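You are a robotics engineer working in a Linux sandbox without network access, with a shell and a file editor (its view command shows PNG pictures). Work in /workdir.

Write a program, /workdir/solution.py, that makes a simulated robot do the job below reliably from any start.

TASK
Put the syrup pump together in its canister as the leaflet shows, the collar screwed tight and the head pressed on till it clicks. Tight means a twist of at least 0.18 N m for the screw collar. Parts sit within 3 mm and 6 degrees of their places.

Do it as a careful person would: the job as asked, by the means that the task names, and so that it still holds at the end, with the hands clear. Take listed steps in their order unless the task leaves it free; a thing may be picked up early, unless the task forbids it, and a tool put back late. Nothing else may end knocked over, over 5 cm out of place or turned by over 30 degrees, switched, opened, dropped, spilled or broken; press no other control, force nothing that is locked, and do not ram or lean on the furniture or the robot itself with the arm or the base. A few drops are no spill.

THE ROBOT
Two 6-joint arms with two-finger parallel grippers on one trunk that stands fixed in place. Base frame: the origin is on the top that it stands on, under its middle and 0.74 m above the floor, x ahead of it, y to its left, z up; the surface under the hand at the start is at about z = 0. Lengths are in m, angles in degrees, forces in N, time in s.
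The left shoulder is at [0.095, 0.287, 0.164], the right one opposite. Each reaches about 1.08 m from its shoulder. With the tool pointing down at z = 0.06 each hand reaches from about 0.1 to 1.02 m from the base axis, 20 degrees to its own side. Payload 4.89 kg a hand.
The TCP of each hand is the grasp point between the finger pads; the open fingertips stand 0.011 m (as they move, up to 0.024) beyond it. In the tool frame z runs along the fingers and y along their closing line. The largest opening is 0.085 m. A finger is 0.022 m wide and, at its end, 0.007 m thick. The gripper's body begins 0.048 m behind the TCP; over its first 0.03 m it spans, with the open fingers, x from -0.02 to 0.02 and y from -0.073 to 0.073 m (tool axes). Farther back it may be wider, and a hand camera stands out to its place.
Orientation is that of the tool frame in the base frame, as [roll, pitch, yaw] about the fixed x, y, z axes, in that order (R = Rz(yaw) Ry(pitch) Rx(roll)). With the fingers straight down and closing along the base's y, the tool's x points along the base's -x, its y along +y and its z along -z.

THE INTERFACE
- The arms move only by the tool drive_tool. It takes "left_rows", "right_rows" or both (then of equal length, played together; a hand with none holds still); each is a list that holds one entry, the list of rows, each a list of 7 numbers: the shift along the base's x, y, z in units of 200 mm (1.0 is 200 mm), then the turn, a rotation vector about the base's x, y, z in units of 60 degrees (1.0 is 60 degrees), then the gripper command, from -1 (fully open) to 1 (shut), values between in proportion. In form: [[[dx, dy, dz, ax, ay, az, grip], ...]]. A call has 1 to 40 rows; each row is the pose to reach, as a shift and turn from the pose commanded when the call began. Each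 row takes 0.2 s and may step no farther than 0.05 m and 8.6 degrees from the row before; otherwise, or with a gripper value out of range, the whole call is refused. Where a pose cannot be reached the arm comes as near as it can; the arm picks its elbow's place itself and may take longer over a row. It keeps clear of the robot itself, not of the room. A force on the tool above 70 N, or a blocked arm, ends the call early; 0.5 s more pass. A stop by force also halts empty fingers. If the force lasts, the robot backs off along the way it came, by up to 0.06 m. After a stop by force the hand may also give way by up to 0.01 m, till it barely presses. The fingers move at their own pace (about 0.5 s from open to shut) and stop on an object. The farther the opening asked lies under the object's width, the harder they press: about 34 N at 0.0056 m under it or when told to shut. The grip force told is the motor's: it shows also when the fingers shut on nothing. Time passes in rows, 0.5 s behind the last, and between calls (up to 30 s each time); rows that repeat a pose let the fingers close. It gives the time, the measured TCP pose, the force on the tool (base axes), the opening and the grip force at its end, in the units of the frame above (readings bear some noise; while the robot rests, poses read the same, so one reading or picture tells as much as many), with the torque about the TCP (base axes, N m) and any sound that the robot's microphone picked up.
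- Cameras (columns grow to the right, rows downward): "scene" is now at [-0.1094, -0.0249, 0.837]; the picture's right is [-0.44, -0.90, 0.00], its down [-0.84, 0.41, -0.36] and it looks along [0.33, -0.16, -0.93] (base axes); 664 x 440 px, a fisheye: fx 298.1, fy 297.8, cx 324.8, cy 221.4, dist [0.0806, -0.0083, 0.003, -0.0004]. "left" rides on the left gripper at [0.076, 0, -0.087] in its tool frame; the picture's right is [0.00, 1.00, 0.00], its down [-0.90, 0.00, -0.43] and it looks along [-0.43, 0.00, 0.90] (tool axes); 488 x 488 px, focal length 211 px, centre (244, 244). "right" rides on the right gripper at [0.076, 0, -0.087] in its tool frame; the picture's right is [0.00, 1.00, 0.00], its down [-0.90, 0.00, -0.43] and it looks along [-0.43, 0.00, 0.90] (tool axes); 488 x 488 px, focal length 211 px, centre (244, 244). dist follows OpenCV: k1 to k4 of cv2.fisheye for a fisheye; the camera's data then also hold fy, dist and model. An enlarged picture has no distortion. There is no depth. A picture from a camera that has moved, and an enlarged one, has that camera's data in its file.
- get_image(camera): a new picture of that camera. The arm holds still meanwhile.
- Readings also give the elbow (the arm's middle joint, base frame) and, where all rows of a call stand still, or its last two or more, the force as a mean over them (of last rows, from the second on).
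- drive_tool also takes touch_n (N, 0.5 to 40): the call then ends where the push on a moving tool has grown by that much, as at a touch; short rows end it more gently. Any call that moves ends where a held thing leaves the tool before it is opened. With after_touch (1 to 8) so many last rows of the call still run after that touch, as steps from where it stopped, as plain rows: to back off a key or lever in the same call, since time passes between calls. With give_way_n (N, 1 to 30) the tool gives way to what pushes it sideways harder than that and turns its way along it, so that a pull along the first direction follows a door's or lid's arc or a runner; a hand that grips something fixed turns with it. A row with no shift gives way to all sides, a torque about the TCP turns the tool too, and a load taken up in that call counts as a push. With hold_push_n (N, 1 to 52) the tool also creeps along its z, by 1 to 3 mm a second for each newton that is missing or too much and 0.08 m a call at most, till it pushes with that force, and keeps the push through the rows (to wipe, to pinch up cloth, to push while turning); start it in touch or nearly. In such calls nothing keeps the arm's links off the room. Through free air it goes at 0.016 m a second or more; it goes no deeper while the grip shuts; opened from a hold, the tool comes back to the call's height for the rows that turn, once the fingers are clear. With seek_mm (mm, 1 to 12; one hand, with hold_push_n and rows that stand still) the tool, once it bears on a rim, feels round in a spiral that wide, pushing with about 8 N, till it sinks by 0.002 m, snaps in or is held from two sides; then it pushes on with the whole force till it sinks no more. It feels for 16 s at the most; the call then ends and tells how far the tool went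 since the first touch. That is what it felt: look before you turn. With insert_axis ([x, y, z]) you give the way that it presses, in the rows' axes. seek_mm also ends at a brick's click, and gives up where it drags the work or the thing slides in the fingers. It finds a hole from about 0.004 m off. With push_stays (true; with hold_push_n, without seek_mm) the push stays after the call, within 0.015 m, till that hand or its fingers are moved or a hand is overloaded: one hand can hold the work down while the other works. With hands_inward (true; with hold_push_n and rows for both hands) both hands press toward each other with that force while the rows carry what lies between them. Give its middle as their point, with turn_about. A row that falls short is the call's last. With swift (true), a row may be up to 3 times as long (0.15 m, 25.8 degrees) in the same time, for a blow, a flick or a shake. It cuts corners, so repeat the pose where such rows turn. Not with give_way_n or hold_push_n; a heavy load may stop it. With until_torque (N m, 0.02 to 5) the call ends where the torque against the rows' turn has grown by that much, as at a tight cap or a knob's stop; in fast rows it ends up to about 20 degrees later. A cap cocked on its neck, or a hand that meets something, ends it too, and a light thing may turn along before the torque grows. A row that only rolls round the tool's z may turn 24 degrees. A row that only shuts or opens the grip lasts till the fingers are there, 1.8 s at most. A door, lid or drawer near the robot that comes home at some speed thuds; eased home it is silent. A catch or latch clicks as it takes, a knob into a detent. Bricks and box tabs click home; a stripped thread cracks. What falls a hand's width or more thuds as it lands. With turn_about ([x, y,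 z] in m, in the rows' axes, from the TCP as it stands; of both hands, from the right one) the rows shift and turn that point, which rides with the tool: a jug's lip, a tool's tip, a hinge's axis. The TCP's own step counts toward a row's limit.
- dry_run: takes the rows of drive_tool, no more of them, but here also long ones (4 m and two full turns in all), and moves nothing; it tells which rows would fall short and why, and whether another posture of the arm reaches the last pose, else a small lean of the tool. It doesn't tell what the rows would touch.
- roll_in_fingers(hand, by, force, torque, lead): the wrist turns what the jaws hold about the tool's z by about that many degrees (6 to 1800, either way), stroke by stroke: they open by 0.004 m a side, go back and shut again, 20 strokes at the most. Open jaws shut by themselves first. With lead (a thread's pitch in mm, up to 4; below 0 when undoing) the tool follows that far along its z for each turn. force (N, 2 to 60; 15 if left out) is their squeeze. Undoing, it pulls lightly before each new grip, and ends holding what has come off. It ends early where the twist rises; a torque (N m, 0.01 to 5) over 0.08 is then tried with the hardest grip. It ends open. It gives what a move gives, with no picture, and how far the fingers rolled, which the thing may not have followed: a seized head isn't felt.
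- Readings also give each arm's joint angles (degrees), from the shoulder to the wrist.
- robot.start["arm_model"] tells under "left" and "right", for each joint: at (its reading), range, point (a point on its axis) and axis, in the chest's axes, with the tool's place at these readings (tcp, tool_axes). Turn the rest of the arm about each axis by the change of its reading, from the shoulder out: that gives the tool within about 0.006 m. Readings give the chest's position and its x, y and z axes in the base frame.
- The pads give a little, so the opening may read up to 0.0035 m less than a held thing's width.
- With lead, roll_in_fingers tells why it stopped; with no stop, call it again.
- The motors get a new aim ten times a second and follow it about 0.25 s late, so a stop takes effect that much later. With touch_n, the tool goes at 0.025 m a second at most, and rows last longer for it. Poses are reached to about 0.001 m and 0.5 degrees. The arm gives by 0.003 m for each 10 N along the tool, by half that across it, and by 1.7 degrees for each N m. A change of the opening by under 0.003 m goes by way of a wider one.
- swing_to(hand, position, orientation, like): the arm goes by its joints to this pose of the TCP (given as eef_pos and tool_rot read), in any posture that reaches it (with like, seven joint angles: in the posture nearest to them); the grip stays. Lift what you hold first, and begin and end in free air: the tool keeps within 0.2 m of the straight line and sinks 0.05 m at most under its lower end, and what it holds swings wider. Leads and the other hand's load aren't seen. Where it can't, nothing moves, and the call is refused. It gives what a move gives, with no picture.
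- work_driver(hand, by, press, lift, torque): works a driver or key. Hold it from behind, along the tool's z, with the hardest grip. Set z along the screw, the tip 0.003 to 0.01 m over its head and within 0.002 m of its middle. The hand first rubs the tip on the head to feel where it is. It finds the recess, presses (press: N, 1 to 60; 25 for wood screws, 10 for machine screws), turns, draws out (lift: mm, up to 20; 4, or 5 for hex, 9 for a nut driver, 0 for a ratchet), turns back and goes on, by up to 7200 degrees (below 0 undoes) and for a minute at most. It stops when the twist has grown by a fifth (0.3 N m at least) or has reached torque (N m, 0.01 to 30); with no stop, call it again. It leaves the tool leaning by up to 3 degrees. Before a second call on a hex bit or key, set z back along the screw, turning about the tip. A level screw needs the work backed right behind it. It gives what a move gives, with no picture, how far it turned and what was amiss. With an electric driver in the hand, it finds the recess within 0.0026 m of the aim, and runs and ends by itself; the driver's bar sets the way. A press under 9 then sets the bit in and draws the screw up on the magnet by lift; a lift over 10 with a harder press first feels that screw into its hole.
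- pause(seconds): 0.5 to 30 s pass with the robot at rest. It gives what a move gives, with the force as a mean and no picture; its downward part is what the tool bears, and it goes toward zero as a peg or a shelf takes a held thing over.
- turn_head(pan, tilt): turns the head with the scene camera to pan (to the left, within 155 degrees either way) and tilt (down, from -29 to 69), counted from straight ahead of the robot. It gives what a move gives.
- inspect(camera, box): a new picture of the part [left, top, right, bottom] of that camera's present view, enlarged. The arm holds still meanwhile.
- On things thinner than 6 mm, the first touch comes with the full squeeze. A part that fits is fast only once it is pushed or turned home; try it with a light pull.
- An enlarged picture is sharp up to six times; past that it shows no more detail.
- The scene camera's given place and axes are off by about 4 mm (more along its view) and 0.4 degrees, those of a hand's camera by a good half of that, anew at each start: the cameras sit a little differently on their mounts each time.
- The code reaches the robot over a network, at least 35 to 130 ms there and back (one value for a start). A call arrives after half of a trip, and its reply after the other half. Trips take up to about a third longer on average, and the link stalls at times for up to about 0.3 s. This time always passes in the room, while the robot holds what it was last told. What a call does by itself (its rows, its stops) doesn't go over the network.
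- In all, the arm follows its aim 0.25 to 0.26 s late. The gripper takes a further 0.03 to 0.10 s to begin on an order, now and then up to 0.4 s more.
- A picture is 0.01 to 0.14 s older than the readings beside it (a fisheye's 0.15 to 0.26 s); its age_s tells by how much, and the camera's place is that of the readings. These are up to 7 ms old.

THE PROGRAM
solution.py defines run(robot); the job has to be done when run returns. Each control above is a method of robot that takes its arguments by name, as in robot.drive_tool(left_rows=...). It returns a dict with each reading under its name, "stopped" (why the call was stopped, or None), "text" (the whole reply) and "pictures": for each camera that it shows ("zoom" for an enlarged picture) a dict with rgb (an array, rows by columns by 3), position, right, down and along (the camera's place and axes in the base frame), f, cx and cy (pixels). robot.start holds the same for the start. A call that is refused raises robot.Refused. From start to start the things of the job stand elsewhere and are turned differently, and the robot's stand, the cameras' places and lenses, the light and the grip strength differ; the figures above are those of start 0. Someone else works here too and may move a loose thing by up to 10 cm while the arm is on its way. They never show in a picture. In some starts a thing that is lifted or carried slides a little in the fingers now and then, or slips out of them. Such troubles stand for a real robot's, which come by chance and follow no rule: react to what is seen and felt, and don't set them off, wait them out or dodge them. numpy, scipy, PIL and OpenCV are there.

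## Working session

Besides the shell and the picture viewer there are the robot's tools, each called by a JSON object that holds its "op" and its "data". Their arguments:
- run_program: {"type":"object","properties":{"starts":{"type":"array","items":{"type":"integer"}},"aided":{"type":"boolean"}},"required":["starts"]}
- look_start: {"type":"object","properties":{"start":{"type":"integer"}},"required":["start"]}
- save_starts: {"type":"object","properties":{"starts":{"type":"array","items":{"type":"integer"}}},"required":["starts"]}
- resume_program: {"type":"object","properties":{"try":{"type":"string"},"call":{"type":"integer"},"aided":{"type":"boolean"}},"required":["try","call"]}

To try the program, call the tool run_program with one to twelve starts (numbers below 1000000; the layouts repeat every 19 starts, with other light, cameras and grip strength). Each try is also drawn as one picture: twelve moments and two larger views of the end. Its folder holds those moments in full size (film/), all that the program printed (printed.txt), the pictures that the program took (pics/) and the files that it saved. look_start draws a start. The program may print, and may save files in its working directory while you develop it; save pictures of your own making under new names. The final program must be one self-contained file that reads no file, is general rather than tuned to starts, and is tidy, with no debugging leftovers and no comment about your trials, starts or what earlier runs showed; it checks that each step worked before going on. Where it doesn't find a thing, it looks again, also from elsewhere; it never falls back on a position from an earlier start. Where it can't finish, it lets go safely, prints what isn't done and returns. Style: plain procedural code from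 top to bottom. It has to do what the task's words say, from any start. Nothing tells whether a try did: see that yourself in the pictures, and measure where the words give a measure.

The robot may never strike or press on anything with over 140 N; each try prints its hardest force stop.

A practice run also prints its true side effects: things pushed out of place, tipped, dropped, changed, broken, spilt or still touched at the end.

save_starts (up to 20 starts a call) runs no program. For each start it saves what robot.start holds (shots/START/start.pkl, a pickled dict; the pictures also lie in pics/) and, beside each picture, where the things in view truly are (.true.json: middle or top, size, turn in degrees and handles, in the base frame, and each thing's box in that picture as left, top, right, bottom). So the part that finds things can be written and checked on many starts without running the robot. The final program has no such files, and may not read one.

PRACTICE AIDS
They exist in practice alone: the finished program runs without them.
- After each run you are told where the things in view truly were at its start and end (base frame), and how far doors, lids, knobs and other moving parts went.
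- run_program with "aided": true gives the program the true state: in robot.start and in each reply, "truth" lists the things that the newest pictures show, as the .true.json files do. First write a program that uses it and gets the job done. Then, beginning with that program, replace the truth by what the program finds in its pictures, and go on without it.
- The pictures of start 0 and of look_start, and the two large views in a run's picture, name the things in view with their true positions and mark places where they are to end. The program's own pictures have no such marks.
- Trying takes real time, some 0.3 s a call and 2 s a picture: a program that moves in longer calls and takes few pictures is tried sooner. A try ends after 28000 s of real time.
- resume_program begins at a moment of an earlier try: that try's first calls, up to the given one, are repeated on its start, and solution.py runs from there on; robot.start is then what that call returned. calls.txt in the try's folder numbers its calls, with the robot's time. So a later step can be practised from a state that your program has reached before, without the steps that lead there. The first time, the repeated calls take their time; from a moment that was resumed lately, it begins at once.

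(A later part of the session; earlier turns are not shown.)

```bash
cd /workdir; python - <<'EOF'
import json,pickle
for s in range(19):
    d=pickle.load(open(f'shots/{s}/start.pkl','rb'))
    print('==',s,d['left_eef_pos'],d['right_eef_pos'],d['head pan, tilt'],d['pictures']['scene']['position'], d['chest position'])
    seen={}
    for c in ['scene','left','right']:
        t=json.load(open(f'shots/{s}/pics/000_{c}.true.json'))
        if s==0 and c=='scene': print(t)
        for o in (t if isinstance(t,list) else t['things']):
            k=(o['name'],tuple(o['centre']))
            if k not in seen:
                seen[k]=1
                print('  ',c[0],o['name'],o['centre'],o['size'],o['yaw'],o['tilt'],o['foot_top_z'])
EOF
```

```text
== 0 [0.6357, 0.4327, 0.3331] [0.5772, -0.168, 0.2855] [-26.2, 68.8] [-0.1094 -0.0249  0.837 ] [0.0, 0.0001, 0.1641]
{'time_s': 0.0, 'things': [{'name': 'syrup canister', 'centre': [0.372, 0.05, 0.072], 'size': [0.138, 0.138, 0.143], 'yaw': -165.0, 'tilt': 0, 'foot_top_z': [0.0, 0.143], 'box': [208, 167, 258, 221]}, {'name': 'pump barrel', 'centre': [0.374, 0.18, 0.015], 'size': [0.039, 0.041, 0.13], 'yaw': 80.0, 'tilt': 85, 'foot_top_z': [-0.015, 0.046], 'box': [190, 195, 204, 234]}, {'name': 'steel spring', 'centre': [0.131, 0.205, 0.021], 'size': [0.021, 0.02, 0.042], 'yaw': 9.0, 'tilt': 0, 'foot_top_z': [0.0, 0.042], 'box': [208, 283, 221, 294]}, {'name': 'pump plunger', 'centre': [0.462, 0.159, 0.009], 'size': [0.022, 0.022, 0.076], 'yaw': -178.0, 'tilt': 95, 'foot_top_z': [-0.008, 0.025], 'box': [187, 186, 209, 199]}, {'name': 'portion ring', 'centre': [0.431, -0.07, 0.007], 'size': [0.024, 0.024, 0.014], 'yaw': 164.0, 'tilt': 0, 'foot_top_z': [0.0, 0.014], 'box': [259, 165, 269, 174]}, {'name': 'screw collar', 'centre': [0.247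, -0.198, 0.025], 'size': [0.052, 0.052, 0.033], 'yaw': 158.0, 'tilt': 0, 'foot_top_z': [0.008, 0.041], 'box': [315, 190, 333, 208]}, {'name': 'pump head', 'centre': [0.223, -0.104, 0.015], 'size': [0.036, 0.094, 0.029], 'yaw': -99.0, 'tilt': 0, 'foot_top_z': [0.0, 0.029], 'box': [290, 203, 305, 232]}, {'name': 'leaflet', 'centre': [0.592, 0.103, 0.133], 'size': [0.42, 0.193, 0.265], 'yaw': -91.0, 'tilt': 0, 'foot_top_z': [0.0, 0.265], 'box': [103, 66, 271, 203]}, {'name': 'parts board', 'centre': [0.308, -0.259, 0.017], 'size': [0.22, 0.24, 0.034], 'yaw': -102.0, 'tilt': 0, 'foot_top_z': [0.0, 0.034], 'box': [292, 141, 376, 219]}, {'name': 'parts board', 'centre': [0.358, 0.32, 0.042], 'size': [0.22, 0.24, 0.083], 'yaw': -90.0, 'tilt': 0, 'foot_top_z': [0.0, 0.083], 'box': [129, 193, 204, 278]}]}
   s syrup canister [0.372, 0.05, 0.072] [0.138, 0.138, 0.143] -165.0 0 [0.0, 0.143]
   s pump barrel [0.374, 0.18, 0.015] [0.039, 0.041, 0.13] 80.0 85 [-0.015, 0.046]
   s steel spring [0.131, 0.205, 0.021] [0.021, 0.02, 0.042] 9.0 0 [0.0, 0.042]
   s pump plunger [0.462, 0.159, 0.009] [0.022, 0.022, 0.076] -178.0 95 [-0.008, 0.025]
   s portion ring [0.431, -0.07, 0.007] [0.024, 0.024, 0.014] 164.0 0 [0.0, 0.014]
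   s screw collar [0.247, -0.198, 0.025] [0.052, 0.052, 0.033] 158.0 0 [0.008, 0.041]
   s pump head [0.223, -0.104, 0.015] [0.036, 0.094, 0.029] -99.0 0 [0.0, 0.029]
   s leaflet [0.592, 0.103, 0.133] [0.42, 0.193, 0.265] -91.0 0 [0.0, 0.265]
   s parts board [0.308, -0.259, 0.017] [0.22, 0.24, 0.034] -102.0 0 [0.0, 0.034]
   s parts board [0.358, 0.32, 0.042] [0.22, 0.24, 0.083] -90.0 0 [0.0, 0.083]
== 1 [0.5458, 0.1303, 0.3388] [0.588, -0.2884, 0.2682] [-19.2, 68.8] [-0.1068 -0.0186  0.837 ] [0.0002, -0.0, 0.1639]
   s syrup canister [0.334, -0.099, 0.072] [0.138, 0.138, 0.143] 54.0 0 [0.0, 0.143]
   s pump barrel [0.46, 0.18, 0.023] [0.039, 0.041, 0.13] 77.0 85 [-0.001, 0.048]
   s valve ball [0.315, 0.137, 0.027] [0.014, 0.014, 0.014] -91.0 0 [0.02, 0.034]
   s steel spring [0.364, 0.305, 0.029] [0.021, 0.02, 0.042] -89.0 0 [0.008, 0.05]
   s pump plunger [0.181, 0.226, 0.009] [0.022, 0.022, 0.076] 179.0 95 [-0.005, 0.023]
   s screw collar [0.241, -0.343, 0.025] [0.052, 0.052, 0.033] 53.0 0 [0.008, 0.041]
   s pump head [0.362, -0.399, 0.023] [0.036, 0.094, 0.029] -76.0 0 [0.008, 0.037]
   s leaflet [0.614, -0.107, 0.133] [0.42, 0.193, 0.265] -91.0 0 [0.0, 0.265]
   s parts board [0.356, 0.196, 0.042] [0.22, 0.24, 0.083] -91.0 0 [0.0, 0.083]
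   s parts board [0.32, -0.413, 0.017] [0.22, 0.24, 0.034] -113.0 0 [0.0, 0.034]
== 2 [0.5439, 0.138, 0.3445] [0.646, -0.3865, 0.2616] [11.3, 43.3] [-0.0781  0.0164  0.8687] [0.0001, 0.0, 0.1641]
   s syrup canister [0.281, -0.087, 0.072] [0.138, 0.138, 0.143] -22.0 0 [0.0, 0.143]
   s pump barrel [0.45, 0.341, 0.022] [0.039, 0.041, 0.13] -120.0 93 [-0.001, 0.045]
   s valve ball [0.293, 0.202, 0.027] [0.014, 0.014, 0.014] -102.0 0 [0.02, 0.034]
   s steel spring [0.268, 0.328, 0.029] [0.021, 0.02, 0.042] 83.0 0 [0.008, 0.05]
   s pump plunger [0.214, 0.081, 0.038] [0.022, 0.022, 0.076] 150.0 0 [0.0, 0.076]
   s portion ring [0.152, -0.215, 0.007] [0.024, 0.024, 0.014] -15.0 0 [0.0, 0.014]
   s screw collar [0.432, -0.217, 0.025] [0.052, 0.052, 0.033] -5.0 0 [0.008, 0.041]
   s pump head [0.343, -0.427, 0.023] [0.036, 0.094, 0.029] 84.0 0 [0.008, 0.037]
   s leaflet [0.617, -0.061, 0.133] [0.42, 0.193, 0.265] -92.0 0 [0.0, 0.265]
   s parts board [0.358, -0.32, 0.017] [0.22, 0.24, 0.034] -90.0 0 [0.0, 0.034]
   s parts board [0.345, 0.253, 0.042] [0.22, 0.24, 0.083] -102.0 0 [0.0, 0.083]
== 3 [0.6315, 0.3381, 0.2729] [0.5116, -0.2307, 0.3175] [16.2, 68.8] [-0.1059  0.0157  0.837 ] [0.0001, -0.0003, 0.1641]
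   s syrup canister [0.4, 0.022, 0.072] [0.138, 0.138, 0.143] -3.0 0 [0.0, 0.143]
   s pump barrel [0.419, 0.232, 0.022] [0.039, 0.041, 0.13] 86.0 91 [0.001, 0.043]
   s steel spring [0.226, 0.091, 0.021] [0.021, 0.02, 0.042] 146.0 0 [0.0, 0.042]
   s pump plunger [0.276, 0.071, 0.038] [0.022, 0.022, 0.076] -94.0 0 [0.0, 0.076]
   s portion ring [0.246, -0.051, 0.007] [0.024, 0.024, 0.014] -113.0 0 [0.0, 0.014]
   s screw collar [0.235, -0.28, 0.025] [0.052, 0.052, 0.033] -60.0 0 [0.008, 0.041]
   s pump head [0.461, -0.311, 0.018] [0.036, 0.094, 0.029] 60.0 14 [-0.008, 0.043]
   s leaflet [0.602, 0.103, 0.133] [0.42, 0.193, 0.265] -93.0 0 [0.0, 0.265]
   s parts board [0.307, -0.271, 0.017] [0.22, 0.24, 0.034] -77.0 0 [0.0, 0.034]
   s parts board [0.341, 0.334, 0.042] [0.22, 0.24, 0.083] -94.0 0 [0.0, 0.083]
== 4 [0.5442, 0.2382, 0.2563] [0.631, -0.3206, 0.3207] [-24.0, 68.8] [-0.1085 -0.023   0.837 ] [0.0, 0.0001, 0.1639]
   s syrup canister [0.387, -0.069, 0.072] [0.138, 0.138, 0.143] -31.0 0 [0.0, 0.143]
   s pump barrel [0.275, 0.141, 0.017] [0.039, 0.041, 0.13] 37.0 79 [-0.015, 0.05]
   s steel spring [0.406, 0.313, 0.029] [0.021, 0.02, 0.042] 172.0 0 [0.008, 0.05]
   s pump plunger [0.47, 0.077, 0.038] [0.022, 0.022, 0.076] -149.0 0 [0.0, 0.076]
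   s portion ring [0.387, -0.195, 0.007] [0.024, 0.024, 0.014] 125.0 0 [0.0, 0.014]
   s screw collar [0.339, -0.29, 0.025] [0.052, 0.052, 0.033] -73.0 0 [0.008, 0.041]
   s pump head [0.411, -0.428, 0.023] [0.036, 0.094, 0.029] -20.0 0 [0.008, 0.037]
   s parts board [0.313, 0.265, 0.042] [0.22, 0.24, 0.083] -106.0 0 [0.0, 0.083]
   s leaflet [0.613, -0.056, 0.133] [0.42, 0.193, 0.265] -93.0 0 [0.0, 0.265]
   s parts board [0.339, -0.335, 0.017] [0.22, 0.24, 0.034] -92.0 0 [0.0, 0.034]
== 5 [0.6193, 0.4769, 0.2806] [0.5539, -0.0875, 0.3542] [20.5, 68.8] [-0.1072  0.0198  0.837 ] [-0.0001, -0.0001, 0.1643]
   s syrup canister [0.394, 0.07, 0.072] [0.138, 0.138, 0.143] -7.0 0 [0.0, 0.143]
   s pump barrel [0.192, 0.233, 0.017] [0.039, 0.041, 0.13] 136.0 79 [-0.023, 0.057]
   s steel spring [0.366, 0.244, 0.029] [0.021, 0.02, 0.042] 82.0 0 [0.008, 0.05]
   s pump plunger [0.287, 0.271, 0.046] [0.022, 0.022, 0.076] 172.0 0 [0.008, 0.084]
   s portion ring [0.406, -0.127, 0.015] [0.024, 0.024, 0.014] 127.0 0 [0.008, 0.022]
   s screw collar [0.444, -0.278, 0.025] [0.052, 0.052, 0.033] 87.0 0 [0.008, 0.041]
   s pump head [0.284, -0.201, 0.023] [0.036, 0.094, 0.029] 120.0 0 [0.008, 0.037]
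   s leaflet [0.601, 0.112, 0.133] [0.42, 0.193, 0.265] -94.0 0 [0.0, 0.265]
   s parts board [0.338, -0.193, 0.017] [0.22, 0.24, 0.034] -87.0 0 [0.0, 0.034]
   s parts board [0.31, 0.343, 0.042] [0.22, 0.24, 0.083] -106.0 0 [0.0, 0.083]
== 6 [0.6211, 0.5132, 0.2596] [0.5549, -0.0824, 0.298] [-13.4, 47.4] [-0.0821 -0.0186  0.8627] [0.0, 0.0, 0.1641]
   s syrup canister [0.316, 0.017, 0.072] [0.138, 0.138, 0.143] -126.0 0 [0.0, 0.143]
   s pump barrel [0.264, 0.177, 0.015] [0.039, 0.041, 0.13] 173.0 85 [-0.009, 0.04]
   s steel spring [0.367, 0.362, 0.029] [0.021, 0.02, 0.042] 33.0 0 [0.008, 0.05]
   s pump plunger [0.426, 0.416, 0.046] [0.022, 0.022, 0.076] -135.0 0 [0.008, 0.084]
   s portion ring [0.449, -0.232, 0.015] [0.024, 0.024, 0.014] 136.0 0 [0.008, 0.022]
   s screw collar [0.406, -0.327, 0.025] [0.052, 0.052, 0.033] -170.0 0 [0.008, 0.041]
   s pump head [0.217, -0.217, 0.023] [0.036, 0.094, 0.029] -98.0 0 [0.008, 0.037]
   s leaflet [0.608, 0.019, 0.133] [0.42, 0.193, 0.265] -92.0 0 [0.0, 0.265]
   s parts board [0.343, -0.235, 0.017] [0.22, 0.24, 0.034] -78.0 0 [0.0, 0.034]
   s parts board [0.328, 0.369, 0.042] [0.22, 0.24, 0.083] -94.0 0 [0.0, 0.083]
== 7 [0.5574, 0.2062, 0.2608] [0.578, -0.1985, 0.3474] [9.5, 45.8] [-0.0796  0.0134  0.8651] [0.0, -0.0, 0.164]
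   s syrup canister [0.19, -0.062, 0.072] [0.138, 0.138, 0.143] 171.0 0 [0.0, 0.143]
   s pump barrel [0.207, 0.278, 0.023] [0.039, 0.041, 0.13] -72.0 85 [-0.001, 0.048]
   s steel spring [0.398, 0.253, 0.029] [0.021, 0.02, 0.042] 105.0 0 [0.008, 0.05]
   s pump plunger [0.384, 0.191, 0.046] [0.022, 0.022, 0.076] -129.0 0 [0.008, 0.084]
   s portion ring [0.316, 0.018, 0.007] [0.024, 0.024, 0.014] 7.0 0 [0.0, 0.014]
   s screw collar [0.379, -0.172, 0.017] [0.052, 0.052, 0.033] -119.0 0 [0.0, 0.033]
   s pump head [0.333, -0.442, 0.023] [0.036, 0.094, 0.029] 115.0 0 [0.008, 0.037]
   s leaflet [0.568, -0.067, 0.133] [0.42, 0.193, 0.265] -90.0 0 [0.0, 0.265]
   s parts board [0.301, 0.186, 0.042] [0.22, 0.24, 0.083] -89.0 0 [0.0, 0.083]
== 8 [0.6379, 0.3743, 0.2937] [0.5531, -0.0948, 0.2592] [-32.8, 57.6] [-0.1012 -0.0379  0.8493] [-0.0, 0.0001, 0.1639]
   s syrup canister [0.344, 0.003, 0.072] [0.138, 0.138, 0.143] -106.0 0 [0.0, 0.143]
   s pump barrel [0.322, 0.213, 0.022] [0.039, 0.041, 0.13] 94.0 91 [0.001, 0.043]
   s steel spring [0.194, 0.227, 0.029] [0.021, 0.02, 0.042] -86.0 0 [0.008, 0.05]
   s pump plunger [0.244, 0.328, 0.046] [0.022, 0.022, 0.076] -33.0 0 [0.008, 0.084]
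   s portion ring [0.217, -0.231, 0.015] [0.024, 0.024, 0.014] 118.0 0 [0.008, 0.022]
   s screw collar [0.199, -0.372, 0.025] [0.052, 0.052, 0.033] 49.0 0 [0.008, 0.041]
   s pump head [0.399, -0.355, 0.023] [0.036, 0.094, 0.029] 161.0 0 [0.008, 0.037]
   s leaflet [0.562, 0.036, 0.133] [0.42, 0.193, 0.265] -88.0 0 [0.0, 0.265]
   s parts board [0.28, -0.317, 0.017] [0.22, 0.24, 0.034] -72.0 0 [0.0, 0.034]
   s parts board [0.304, 0.307, 0.042] [0.22, 0.24, 0.083] -86.0 0 [0.0, 0.083]
== 9 [0.5617, 0.2019, 0.3561] [0.5336, -0.1728, 0.2606] [14.0, 68.8] [-0.1053  0.0136  0.837 ] [0.0, 0.0001, 0.1639]
   s syrup canister [0.378, -0.051, 0.072] [0.138, 0.138, 0.143] 135.0 0 [0.0, 0.143]
   s pump barrel [0.249, 0.262, 0.023] [0.039, 0.041, 0.13] 5.0 85 [-0.001, 0.048]
   s valve ball [0.318, 0.147, 0.027] [0.014, 0.014, 0.014] -88.0 0 [0.02, 0.034]
   s steel spring [0.237, 0.032, 0.021] [0.021, 0.02, 0.042] -63.0 0 [0.0, 0.042]
   s pump plunger [0.333, 0.188, 0.046] [0.022, 0.022, 0.076] -164.0 0 [0.008, 0.084]
   s portion ring [0.432, -0.414, 0.015] [0.024, 0.024, 0.014] -126.0 0 [0.008, 0.022]
   s screw collar [0.339, -0.219, 0.017] [0.052, 0.052, 0.033] 124.0 0 [0.0, 0.033]
   s pump head [0.388, -0.534, 0.018] [0.036, 0.094, 0.029] -6.0 12 [-0.006, 0.043]
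   s leaflet [0.631, -0.131, 0.133] [0.42, 0.193, 0.265] -89.0 0 [0.0, 0.265]
   s parts board [0.341, -0.411, 0.017] [0.22, 0.24, 0.034] -75.0 0 [0.0, 0.034]
   s parts board [0.356, 0.208, 0.042] [0.22, 0.24, 0.083] -88.0 0 [0.0, 0.083]
== 10 [0.6048, 0.1906, 0.3304] [0.5928, -0.3371, 0.3176] [9.6, 49.8] [-0.0831  0.0129  0.8595] [0.0, 0.0001, 0.1641]
   s syrup canister [0.279, -0.047, 0.072] [0.138, 0.138, 0.143] 102.0 0 [0.0, 0.143]
   s pump barrel [0.358, -0.179, 0.015] [0.039, 0.041, 0.13] 31.0 85 [-0.009, 0.04]
   s steel spring [0.147, 0.128, 0.029] [0.021, 0.02, 0.042] 136.0 0 [0.008, 0.05]
   s pump plunger [0.345, 0.334, 0.046] [0.022, 0.022, 0.076] 85.0 0 [0.008, 0.084]
   s portion ring [0.394, -0.041, 0.007] [0.024, 0.024, 0.014] 89.0 0 [0.0, 0.014]
   s pump head [0.202, -0.188, 0.015] [0.036, 0.094, 0.029] 88.0 180 [0.0, 0.029]
   s leaflet [0.556, -0.15, 0.133] [0.42, 0.193, 0.265] -93.0 0 [0.0, 0.265]
   s parts board [0.305, -0.378, 0.017] [0.22, 0.24, 0.034] -91.0 0 [0.0, 0.034]
== 11 [0.642, 0.3432, 0.2746] [0.5574, -0.2124, 0.3336] [4.8, 68.8] [-0.1039  0.0047  0.837 ] [0.0, 0.0002, 0.164]
   s syrup canister [0.313, -0.03, 0.072] [0.138, 0.138, 0.143] 46.0 0 [0.0, 0.143]
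   s pump barrel [0.364, 0.18, 0.023] [0.039, 0.041, 0.13] -170.0 85 [-0.001, 0.048]
   s steel spring [0.409, 0.3, 0.029] [0.021, 0.02, 0.042] 89.0 0 [0.008, 0.05]
   s pump plunger [0.174, 0.219, 0.009] [0.022, 0.022, 0.076] -91.0 95 [-0.005, 0.023]
   s portion ring [0.263, -0.213, 0.015] [0.024, 0.024, 0.014] -98.0 0 [0.008, 0.022]
   s screw collar [0.376, -0.227, 0.025] [0.052, 0.052, 0.033] -115.0 0 [0.008, 0.041]
   s pump head [0.286, -0.346, 0.023] [0.036, 0.094, 0.029] 174.0 0 [0.008, 0.037]
   s leaflet [0.609, -0.012, 0.133] [0.42, 0.193, 0.265] -92.0 0 [0.0, 0.265]
   s parts board [0.352, -0.295, 0.017] [0.22, 0.24, 0.034] -88.0 0 [0.0, 0.034]
   s parts board [0.35, 0.195, 0.042] [0.22, 0.24, 0.083] -91.0 0 [0.0, 0.083]
== 12 [0.6183, 0.4054, 0.2762] [0.599, -0.2011, 0.2623] [-32.2, 49.7] [-0.094  -0.0415  0.8596] [0.0, -0.0001, 0.1641]
   s syrup canister [0.296, -0.026, 0.072] [0.138, 0.138, 0.143] 111.0 0 [0.0, 0.143]
   s pump barrel [0.217, 0.155, 0.023] [0.039, 0.041, 0.13] 62.0 85 [-0.001, 0.048]
   s steel spring [0.428, 0.245, 0.029] [0.021, 0.02, 0.042] -47.0 0 [0.008, 0.05]
   s pump plunger [0.422, 0.305, 0.046] [0.022, 0.022, 0.076] 170.0 0 [0.008, 0.084]
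   s portion ring [0.376, -0.251, 0.015] [0.024, 0.024, 0.014] -3.0 0 [0.008, 0.022]
   s screw collar [0.2, -0.277, 0.021] [0.052, 0.052, 0.033] -63.0 11 [-0.001, 0.044]
   s pump head [0.266, -0.203, 0.017] [0.036, 0.094, 0.029] -163.0 9 [-0.005, 0.039]
   s leaflet [0.607, -0.059, 0.133] [0.42, 0.193, 0.265] -87.0 0 [0.0, 0.265]
   s parts board [0.348, -0.34, 0.017] [0.22, 0.24, 0.034] -82.0 0 [0.0, 0.034]
   s parts board [0.325, 0.221, 0.042] [0.22, 0.24, 0.083] -94.0 0 [0.0, 0.083]
== 13 [0.642, 0.2541, 0.2696] [0.6279, -0.241, 0.2934] [3.3, 58.6] [-0.0913  0.0039  0.8481] [0.0, 0.0, 0.1639]
   s syrup canister [0.347, -0.041, 0.072] [0.138, 0.138, 0.143] 15.0 0 [0.0, 0.143]
   s pump barrel [0.452, 0.269, 0.022] [0.039, 0.041, 0.13] 178.0 91 [0.002, 0.042]
   s steel spring [0.41, 0.372, 0.029] [0.021, 0.02, 0.042] -155.0 0 [0.008, 0.05]
   s pump plunger [0.279, 0.125, 0.038] [0.022, 0.022, 0.076] -166.0 0 [0.0, 0.076]
   s portion ring [0.379, -0.367, 0.015] [0.024, 0.024, 0.014] -117.0 0 [0.008, 0.022]
   s screw collar [0.297, -0.196, 0.025] [0.052, 0.052, 0.033] 104.0 0 [0.008, 0.041]
   s pump head [0.231, -0.341, 0.023] [0.036, 0.094, 0.029] -64.0 0 [0.008, 0.037]
   s leaflet [0.607, -0.018, 0.133] [0.42, 0.193, 0.265] -92.0 0 [0.0, 0.265]
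   s parts board [0.366, 0.285, 0.042] [0.22, 0.24, 0.083] -90.0 0 [0.0, 0.083]
   s parts board [0.338, -0.278, 0.017] [0.22, 0.24, 0.034] -87.0 0 [0.0, 0.034]
== 14 [0.542, 0.1445, 0.2892] [0.6096, -0.3745, 0.285] [21.1, 68.8] [-0.1074  0.0202  0.837 ] [-0.0, 0.0, 0.164]
   s syrup canister [0.374, -0.066, 0.072] [0.138, 0.138, 0.143] 128.0 0 [0.0, 0.143]
   s pump barrel [0.318, 0.275, 0.023] [0.039, 0.041, 0.13] -127.0 85 [-0.001, 0.048]
   s steel spring [0.208, 0.163, 0.029] [0.021, 0.02, 0.042] -59.0 0 [0.008, 0.05]
   s pump plunger [0.23, 0.091, 0.038] [0.022, 0.022, 0.076] -82.0 0 [0.0, 0.076]
   s portion ring [0.359, -0.194, 0.007] [0.024, 0.024, 0.014] 22.0 0 [0.0, 0.014]
   s screw collar [0.305, -0.29, 0.025] [0.052, 0.052, 0.033] 44.0 0 [0.008, 0.041]
   s pump head [0.216, -0.227, 0.015] [0.036, 0.094, 0.029] 129.0 0 [0.0, 0.029]
   s leaflet [0.625, -0.061, 0.133] [0.42, 0.193, 0.265] -87.0 0 [0.0, 0.265]
   s parts board [0.317, 0.265, 0.042] [0.22, 0.24, 0.083] -86.0 0 [0.0, 0.083]
   s parts board [0.303, -0.351, 0.017] [0.22, 0.24, 0.034] -107.0 0 [0.0, 0.034]
== 15 [0.5488, 0.2433, 0.2588] [0.5243, -0.199, 0.3214] [-21.4, 68.8] [-0.1075 -0.0207  0.837 ] [-0.0, -0.0002, 0.164]
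   s syrup canister [0.294, -0.075, 0.072] [0.138, 0.138, 0.143] -174.0 0 [0.0, 0.143]
   s pump barrel [0.233, 0.303, 0.022] [0.039, 0.041, 0.13] -13.0 91 [0.001, 0.043]
   s steel spring [0.301, 0.335, 0.029] [0.021, 0.02, 0.042] 28.0 0 [0.008, 0.05]
   s pump plunger [0.227, 0.213, 0.046] [0.022, 0.022, 0.076] -61.0 0 [0.008, 0.084]
   s portion ring [0.307, 0.056, 0.007] [0.024, 0.024, 0.014] -28.0 0 [0.0, 0.014]
   s screw collar [0.431, -0.342, 0.022] [0.052, 0.052, 0.033] 3.0 13 [0.0, 0.045]
   s pump head [0.168, -0.327, 0.013] [0.036, 0.094, 0.029] -1.0 4 [-0.004, 0.031]
   s leaflet [0.602, -0.026, 0.133] [0.42, 0.193, 0.265] -95.0 0 [0.0, 0.265]
   s parts board [0.326, 0.239, 0.042] [0.22, 0.24, 0.083] -103.0 0 [0.0, 0.083]
   s parts board [0.299, -0.329, 0.017] [0.22, 0.24, 0.034] -93.0 0 [0.0, 0.034]
== 16 [0.55, 0.1102, 0.3064] [0.6276, -0.4506, 0.2891] [-0.9, 68.5] [-0.1032 -0.0009  0.8373] [-0.0001, -0.0, 0.164]
   s syrup canister [0.388, -0.126, 0.072] [0.138, 0.138, 0.143] 42.0 0 [0.0, 0.143]
   s pump barrel [0.397, 0.237, 0.022] [0.039, 0.041, 0.13] -170.0 91 [0.002, 0.043]
   s steel spring [0.261, -0.045, 0.021] [0.021, 0.02, 0.042] 57.0 0 [0.0, 0.042]
   s pump plunger [0.331, 0.101, 0.046] [0.022, 0.022, 0.076] 25.0 0 [0.008, 0.084]
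   s portion ring [0.482, -0.311, 0.007] [0.024, 0.024, 0.014] -4.0 0 [0.0, 0.014]
   s screw collar [0.223, -0.289, 0.017] [0.052, 0.052, 0.033] 168.0 0 [0.0, 0.033]
   s leaflet [0.618, -0.16, 0.133] [0.42, 0.193, 0.265] -92.0 0 [0.0, 0.265]
   s parts board [0.322, 0.148, 0.042] [0.22, 0.24, 0.083] -79.0 0 [0.0, 0.083]
   s parts board [0.305, -0.469, 0.017] [0.22, 0.24, 0.034] -102.0 0 [0.0, 0.034]
== 17 [0.5327, 0.1757, 0.3286] [0.5943, -0.2427, 0.3173] [8.0, 50.7] [-0.0835  0.0108  0.8583] [0.0002, -0.0001, 0.1642]
   s syrup canister [0.333, -0.05, 0.072] [0.138, 0.138, 0.143] -90.0 0 [0.0, 0.143]
   s pump barrel [0.348, 0.069, 0.015] [0.039, 0.041, 0.13] 138.0 85 [-0.015, 0.046]
   s valve ball [0.312, 0.169, 0.027] [0.014, 0.014, 0.014] -83.0 0 [0.02, 0.034]
   s steel spring [0.444, 0.28, 0.029] [0.021, 0.02, 0.042] -38.0 0 [0.008, 0.05]
   s pump plunger [0.233, 0.032, 0.038] [0.022, 0.022, 0.076] -130.0 0 [0.0, 0.076]
   s portion ring [0.267, -0.198, 0.007] [0.024, 0.024, 0.014] -48.0 0 [0.0, 0.014]
   s screw collar [0.459, -0.141, 0.017] [0.052, 0.052, 0.033] -169.0 0 [0.0, 0.033]
   s pump head [0.365, -0.494, 0.023] [0.036, 0.094, 0.029] -10.0 0 [0.008, 0.037]
   s leaflet [0.614, -0.035, 0.133] [0.42, 0.193, 0.265] -92.0 0 [0.0, 0.265]
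   s parts board [0.344, 0.233, 0.042] [0.22, 0.24, 0.083] -83.0 0 [0.0, 0.083]
   s parts board [0.296, -0.366, 0.017] [0.22, 0.24, 0.034] -102.0 0 [0.0, 0.034]
== 18 [0.6302, 0.3615, 0.281] [0.5569, -0.2184, 0.2799] [17.8, 54.3] [-0.09    0.0226  0.8536] [-0.0001, -0.0001, 0.164]
   s syrup canister [0.246, -0.057, 0.072] [0.138, 0.138, 0.143] 129.0 0 [0.0, 0.143]
   s pump barrel [0.548, 0.341, 0.015] [0.039, 0.041, 0.13] 33.0 85 [-0.017, 0.048]
   s steel spring [0.442, 0.027, 0.021] [0.021, 0.02, 0.042] -47.0 0 [0.0, 0.042]
   s pump plunger [0.458, 0.183, 0.046] [0.022, 0.022, 0.076] -77.0 0 [0.008, 0.084]
   s portion ring [0.207, -0.301, 0.015] [0.024, 0.024, 0.014] 89.0 0 [0.008, 0.022]
   s screw collar [0.397, -0.105, 0.017] [0.052, 0.052, 0.033] 32.0 0 [0.0, 0.033]
   s pump head [0.34, -0.274, 0.023] [0.036, 0.094, 0.029] -164.0 0 [0.008, 0.037]
   s leaflet [0.613, -0.018, 0.133] [0.42, 0.193, 0.265] -86.0 0 [0.0, 0.265]
   s parts board [0.322, -0.297, 0.017] [0.22, 0.24, 0.034] -84.0 0 [0.0, 0.034]
   s parts board [0.36, 0.238, 0.042] [0.22, 0.24, 0.083] -91.0 0 [0.0, 0.083]
```

```bash
cd /workdir; ls runs/003_start0/* ; cat runs/003_start0/calls.txt
```

```text
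runs/003_start0/calls.txt
runs/003_start0/film.png
runs/003_start0/printed.txt
runs/003_start0/solution.py

runs/003_start0/film:
00_0s.png
01_0s.png
02_0s.png
03_0s.png
04_0s.png
05_0s.png
06_0s.png
07_0s.png
08_0s.png
09_0s.png
10_0s.png
11_0s.png

runs/003_start0/pics:
000_left.json
000_left.png
000_right.json
000_right.png
000_scene.json
000_scene.png
001_zoom.json
001_zoom.png
002_zoom.json
002_zoom.png
003_zoom.json
003_zoom.png
004_zoom.json
004_zoom.png
005_zoom.json
005_zoom.png
006_zoom.json
006_zoom.png
007_zoom.json
007_zoom.png
008_zoom.json
008_zoom.png
1 0.1 s inspect
2 0.1 s inspect
3 0.1 s inspect
4 0.2 s inspect
5 0.3 s inspect
6 0.3 s inspect
7 0.4 s inspect
8 0.4 s inspect
```

View /workdir/runs/003_start0/film.png

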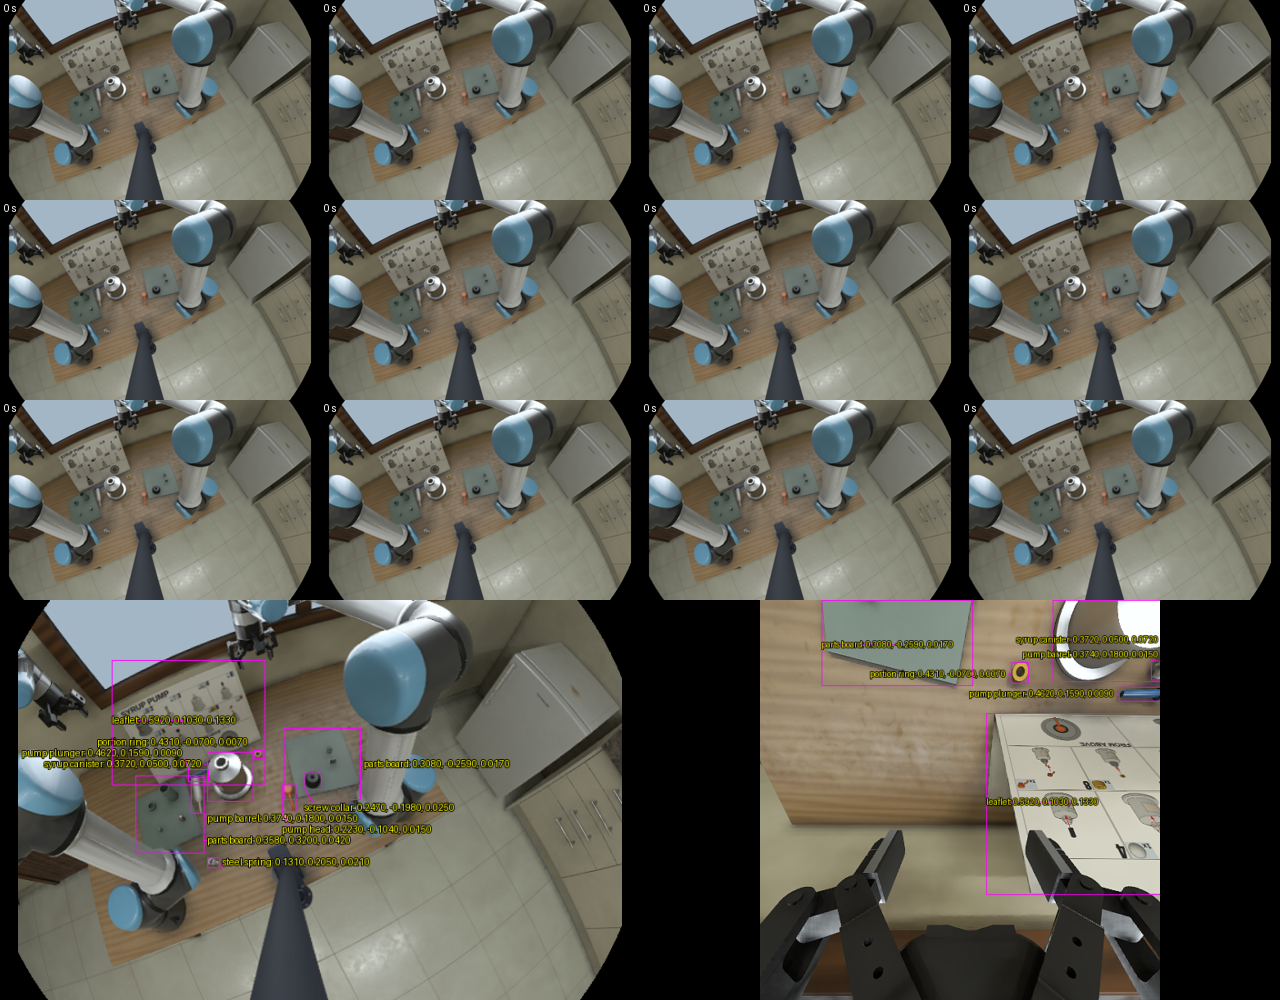

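View /workdir/runs/003_start0/pics/001_zoom.png

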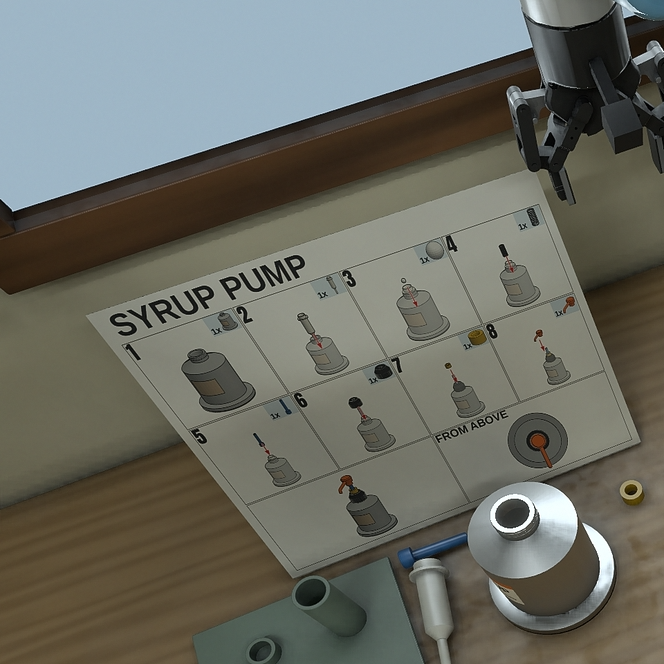

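```bash
cd /workdir; mkdir -p tools; cat > tools/mont.py <<'EOF'
import sys
from PIL import Image, ImageDraw
# usage: mont.py out cols size files...
out=sys.argv[1]; cols=int(sys.argv[2]); sz=int(sys.argv[3]); fs=sys.argv[4:]
ims=[Image.open(f).convert('RGB') for f in fs]
ims=[im.resize((int(im.width*sz/max(im.size)),int(im.height*sz/max(im.size))),Image.LANCZOS) for im in ims]
w=max(i.width for i in ims); h=max(i.height for i in ims)
rows=(len(ims)+cols-1)//cols
M=Image.new('RGB',(w*cols,h*rows))
for i,im in enumerate(ims):
    ImageDraw.Draw(im).text((2,2),'/'.join(fs[i].replace('/pics','').split('/')[-2:]),fill=(255,255,0))
    M.paste(im,((i%cols)*w,(i//cols)*h))
M.save(out)
EOF
python tools/mont.py pics/m.png 2 664 runs/003_start0/pics/00[2-5]_zoom.png; python tools/mont.py pics/m2.png 3 600 runs/003_start0/pics/00[6-8]_zoom.png
```

```text
(no output)
```

View /workdir/pics/m.png

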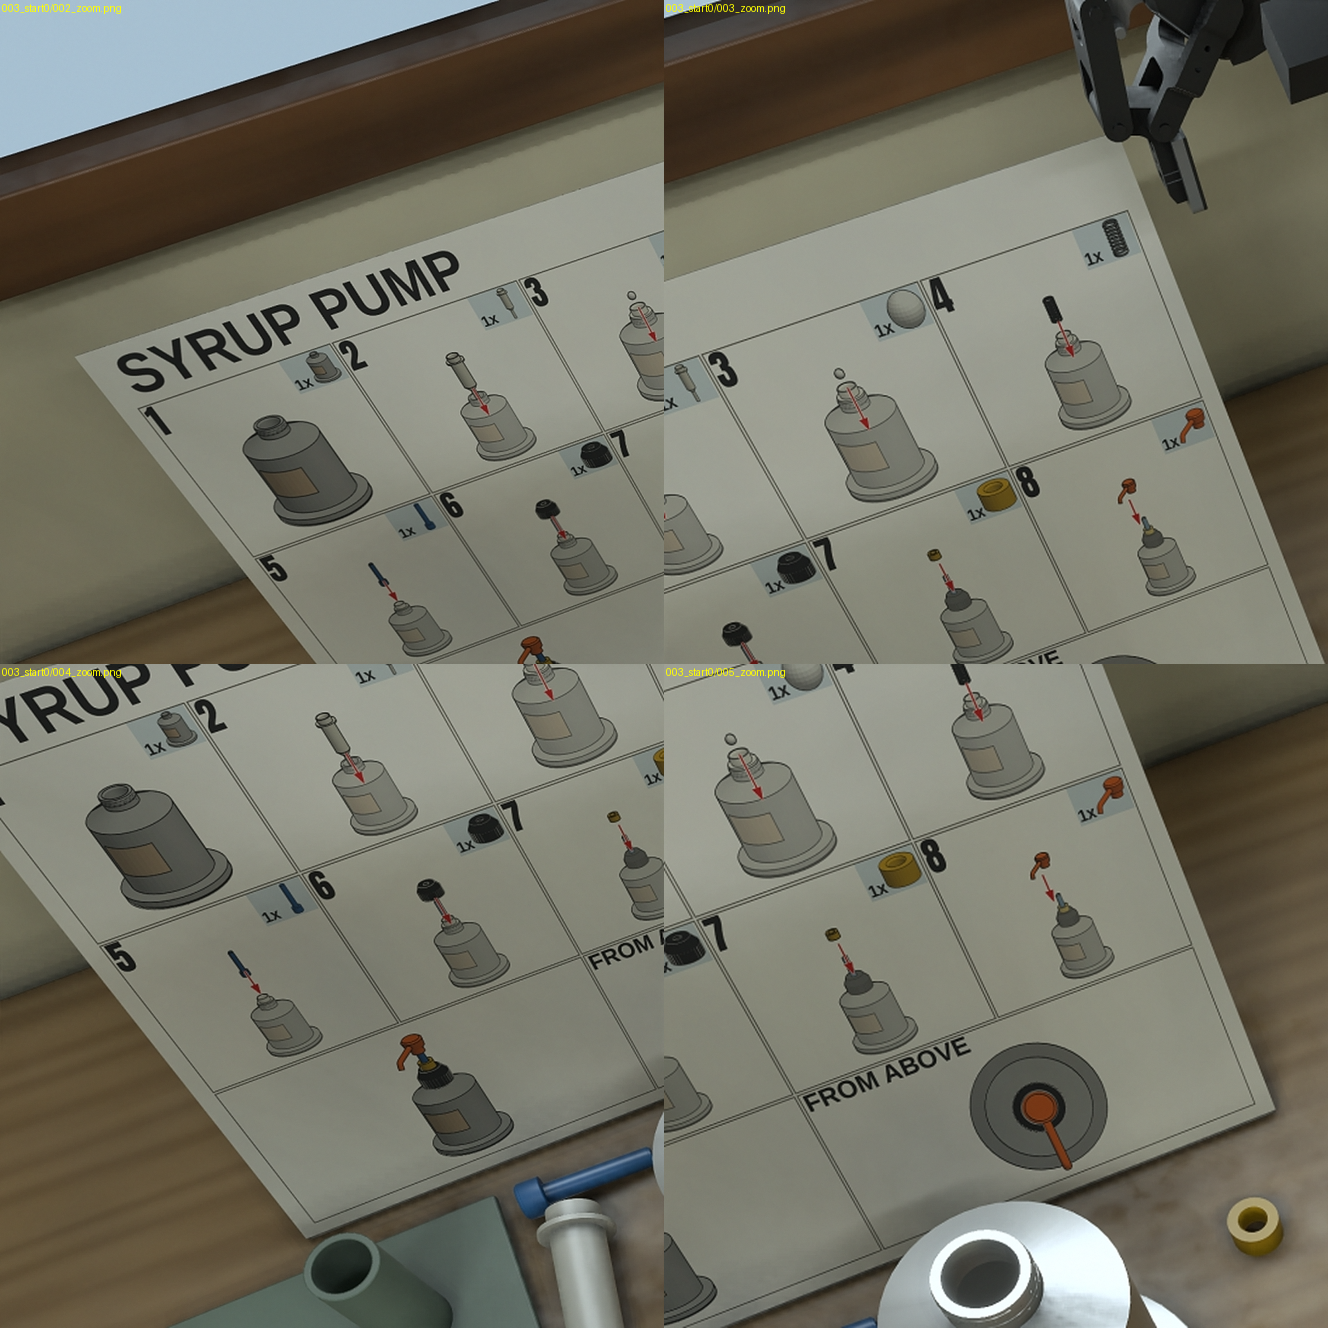

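View /workdir/pics/m2.png

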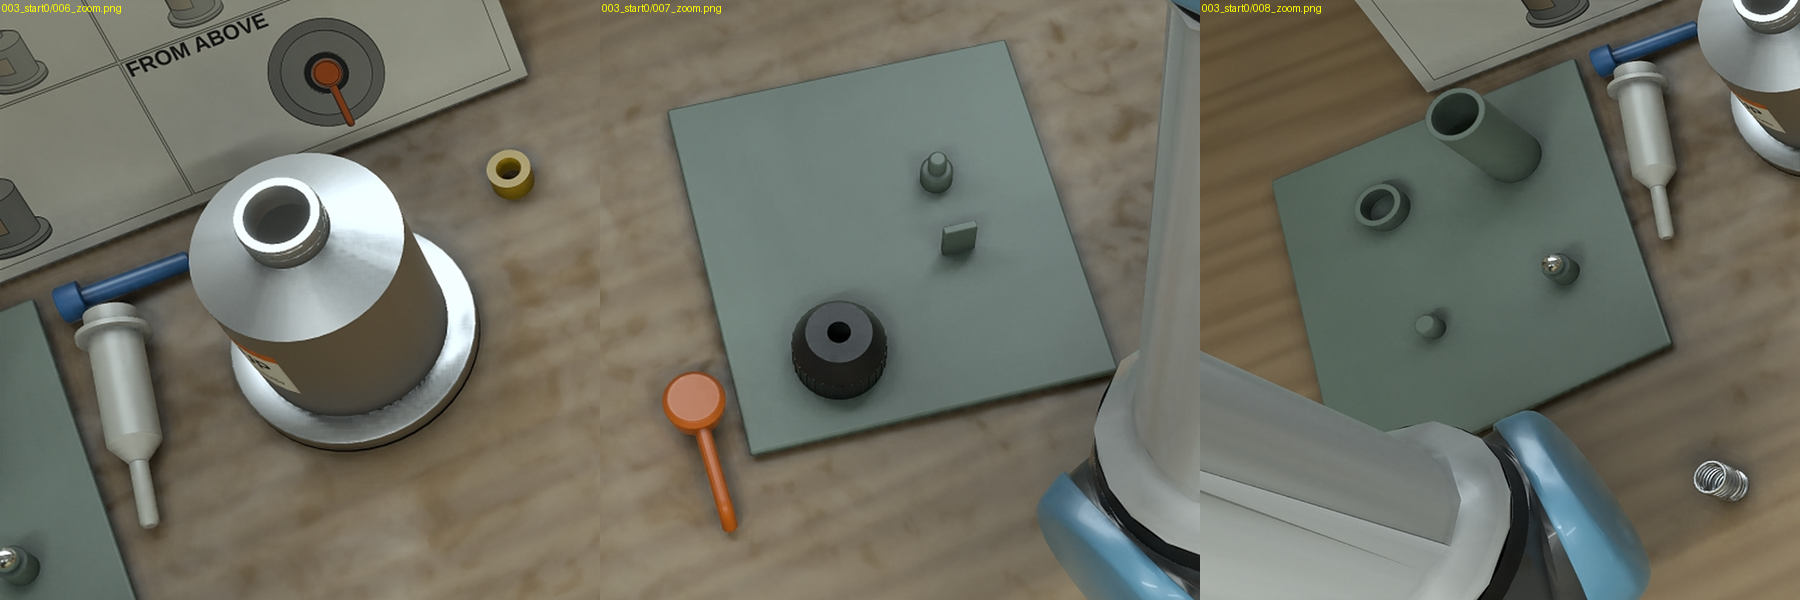

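```bash
cd /workdir; python tools/mont.py pics/m.png 3 664 shots/{1,2,3,4,5,6,7,8,9}/pics/000_scene.png; python tools/mont.py pics/m2.png 3 664 shots/{10,11,12,13,14,15,16,17,18}/pics/000_scene.png; python -c "
import cv2,scipy,numpy;print(cv2.__version__,scipy.__version__,numpy.__version__)"; pip list 2>/dev/null; free -g; which gcc g++
```

```text
4.12.0 1.16.1 2.3.5
               total        used        free      shared  buff/cache   available
Mem:               3           0           3           0           0           3
Swap:              0           0           0which: no gcc in (/usr/local/sbin:/usr/local/bin:/usr/sbin:/usr/bin:/sbin:/bin)
which: no g++ in (/usr/local/sbin:/usr/local/bin:/usr/sbin:/usr/bin:/sbin:/bin)
```

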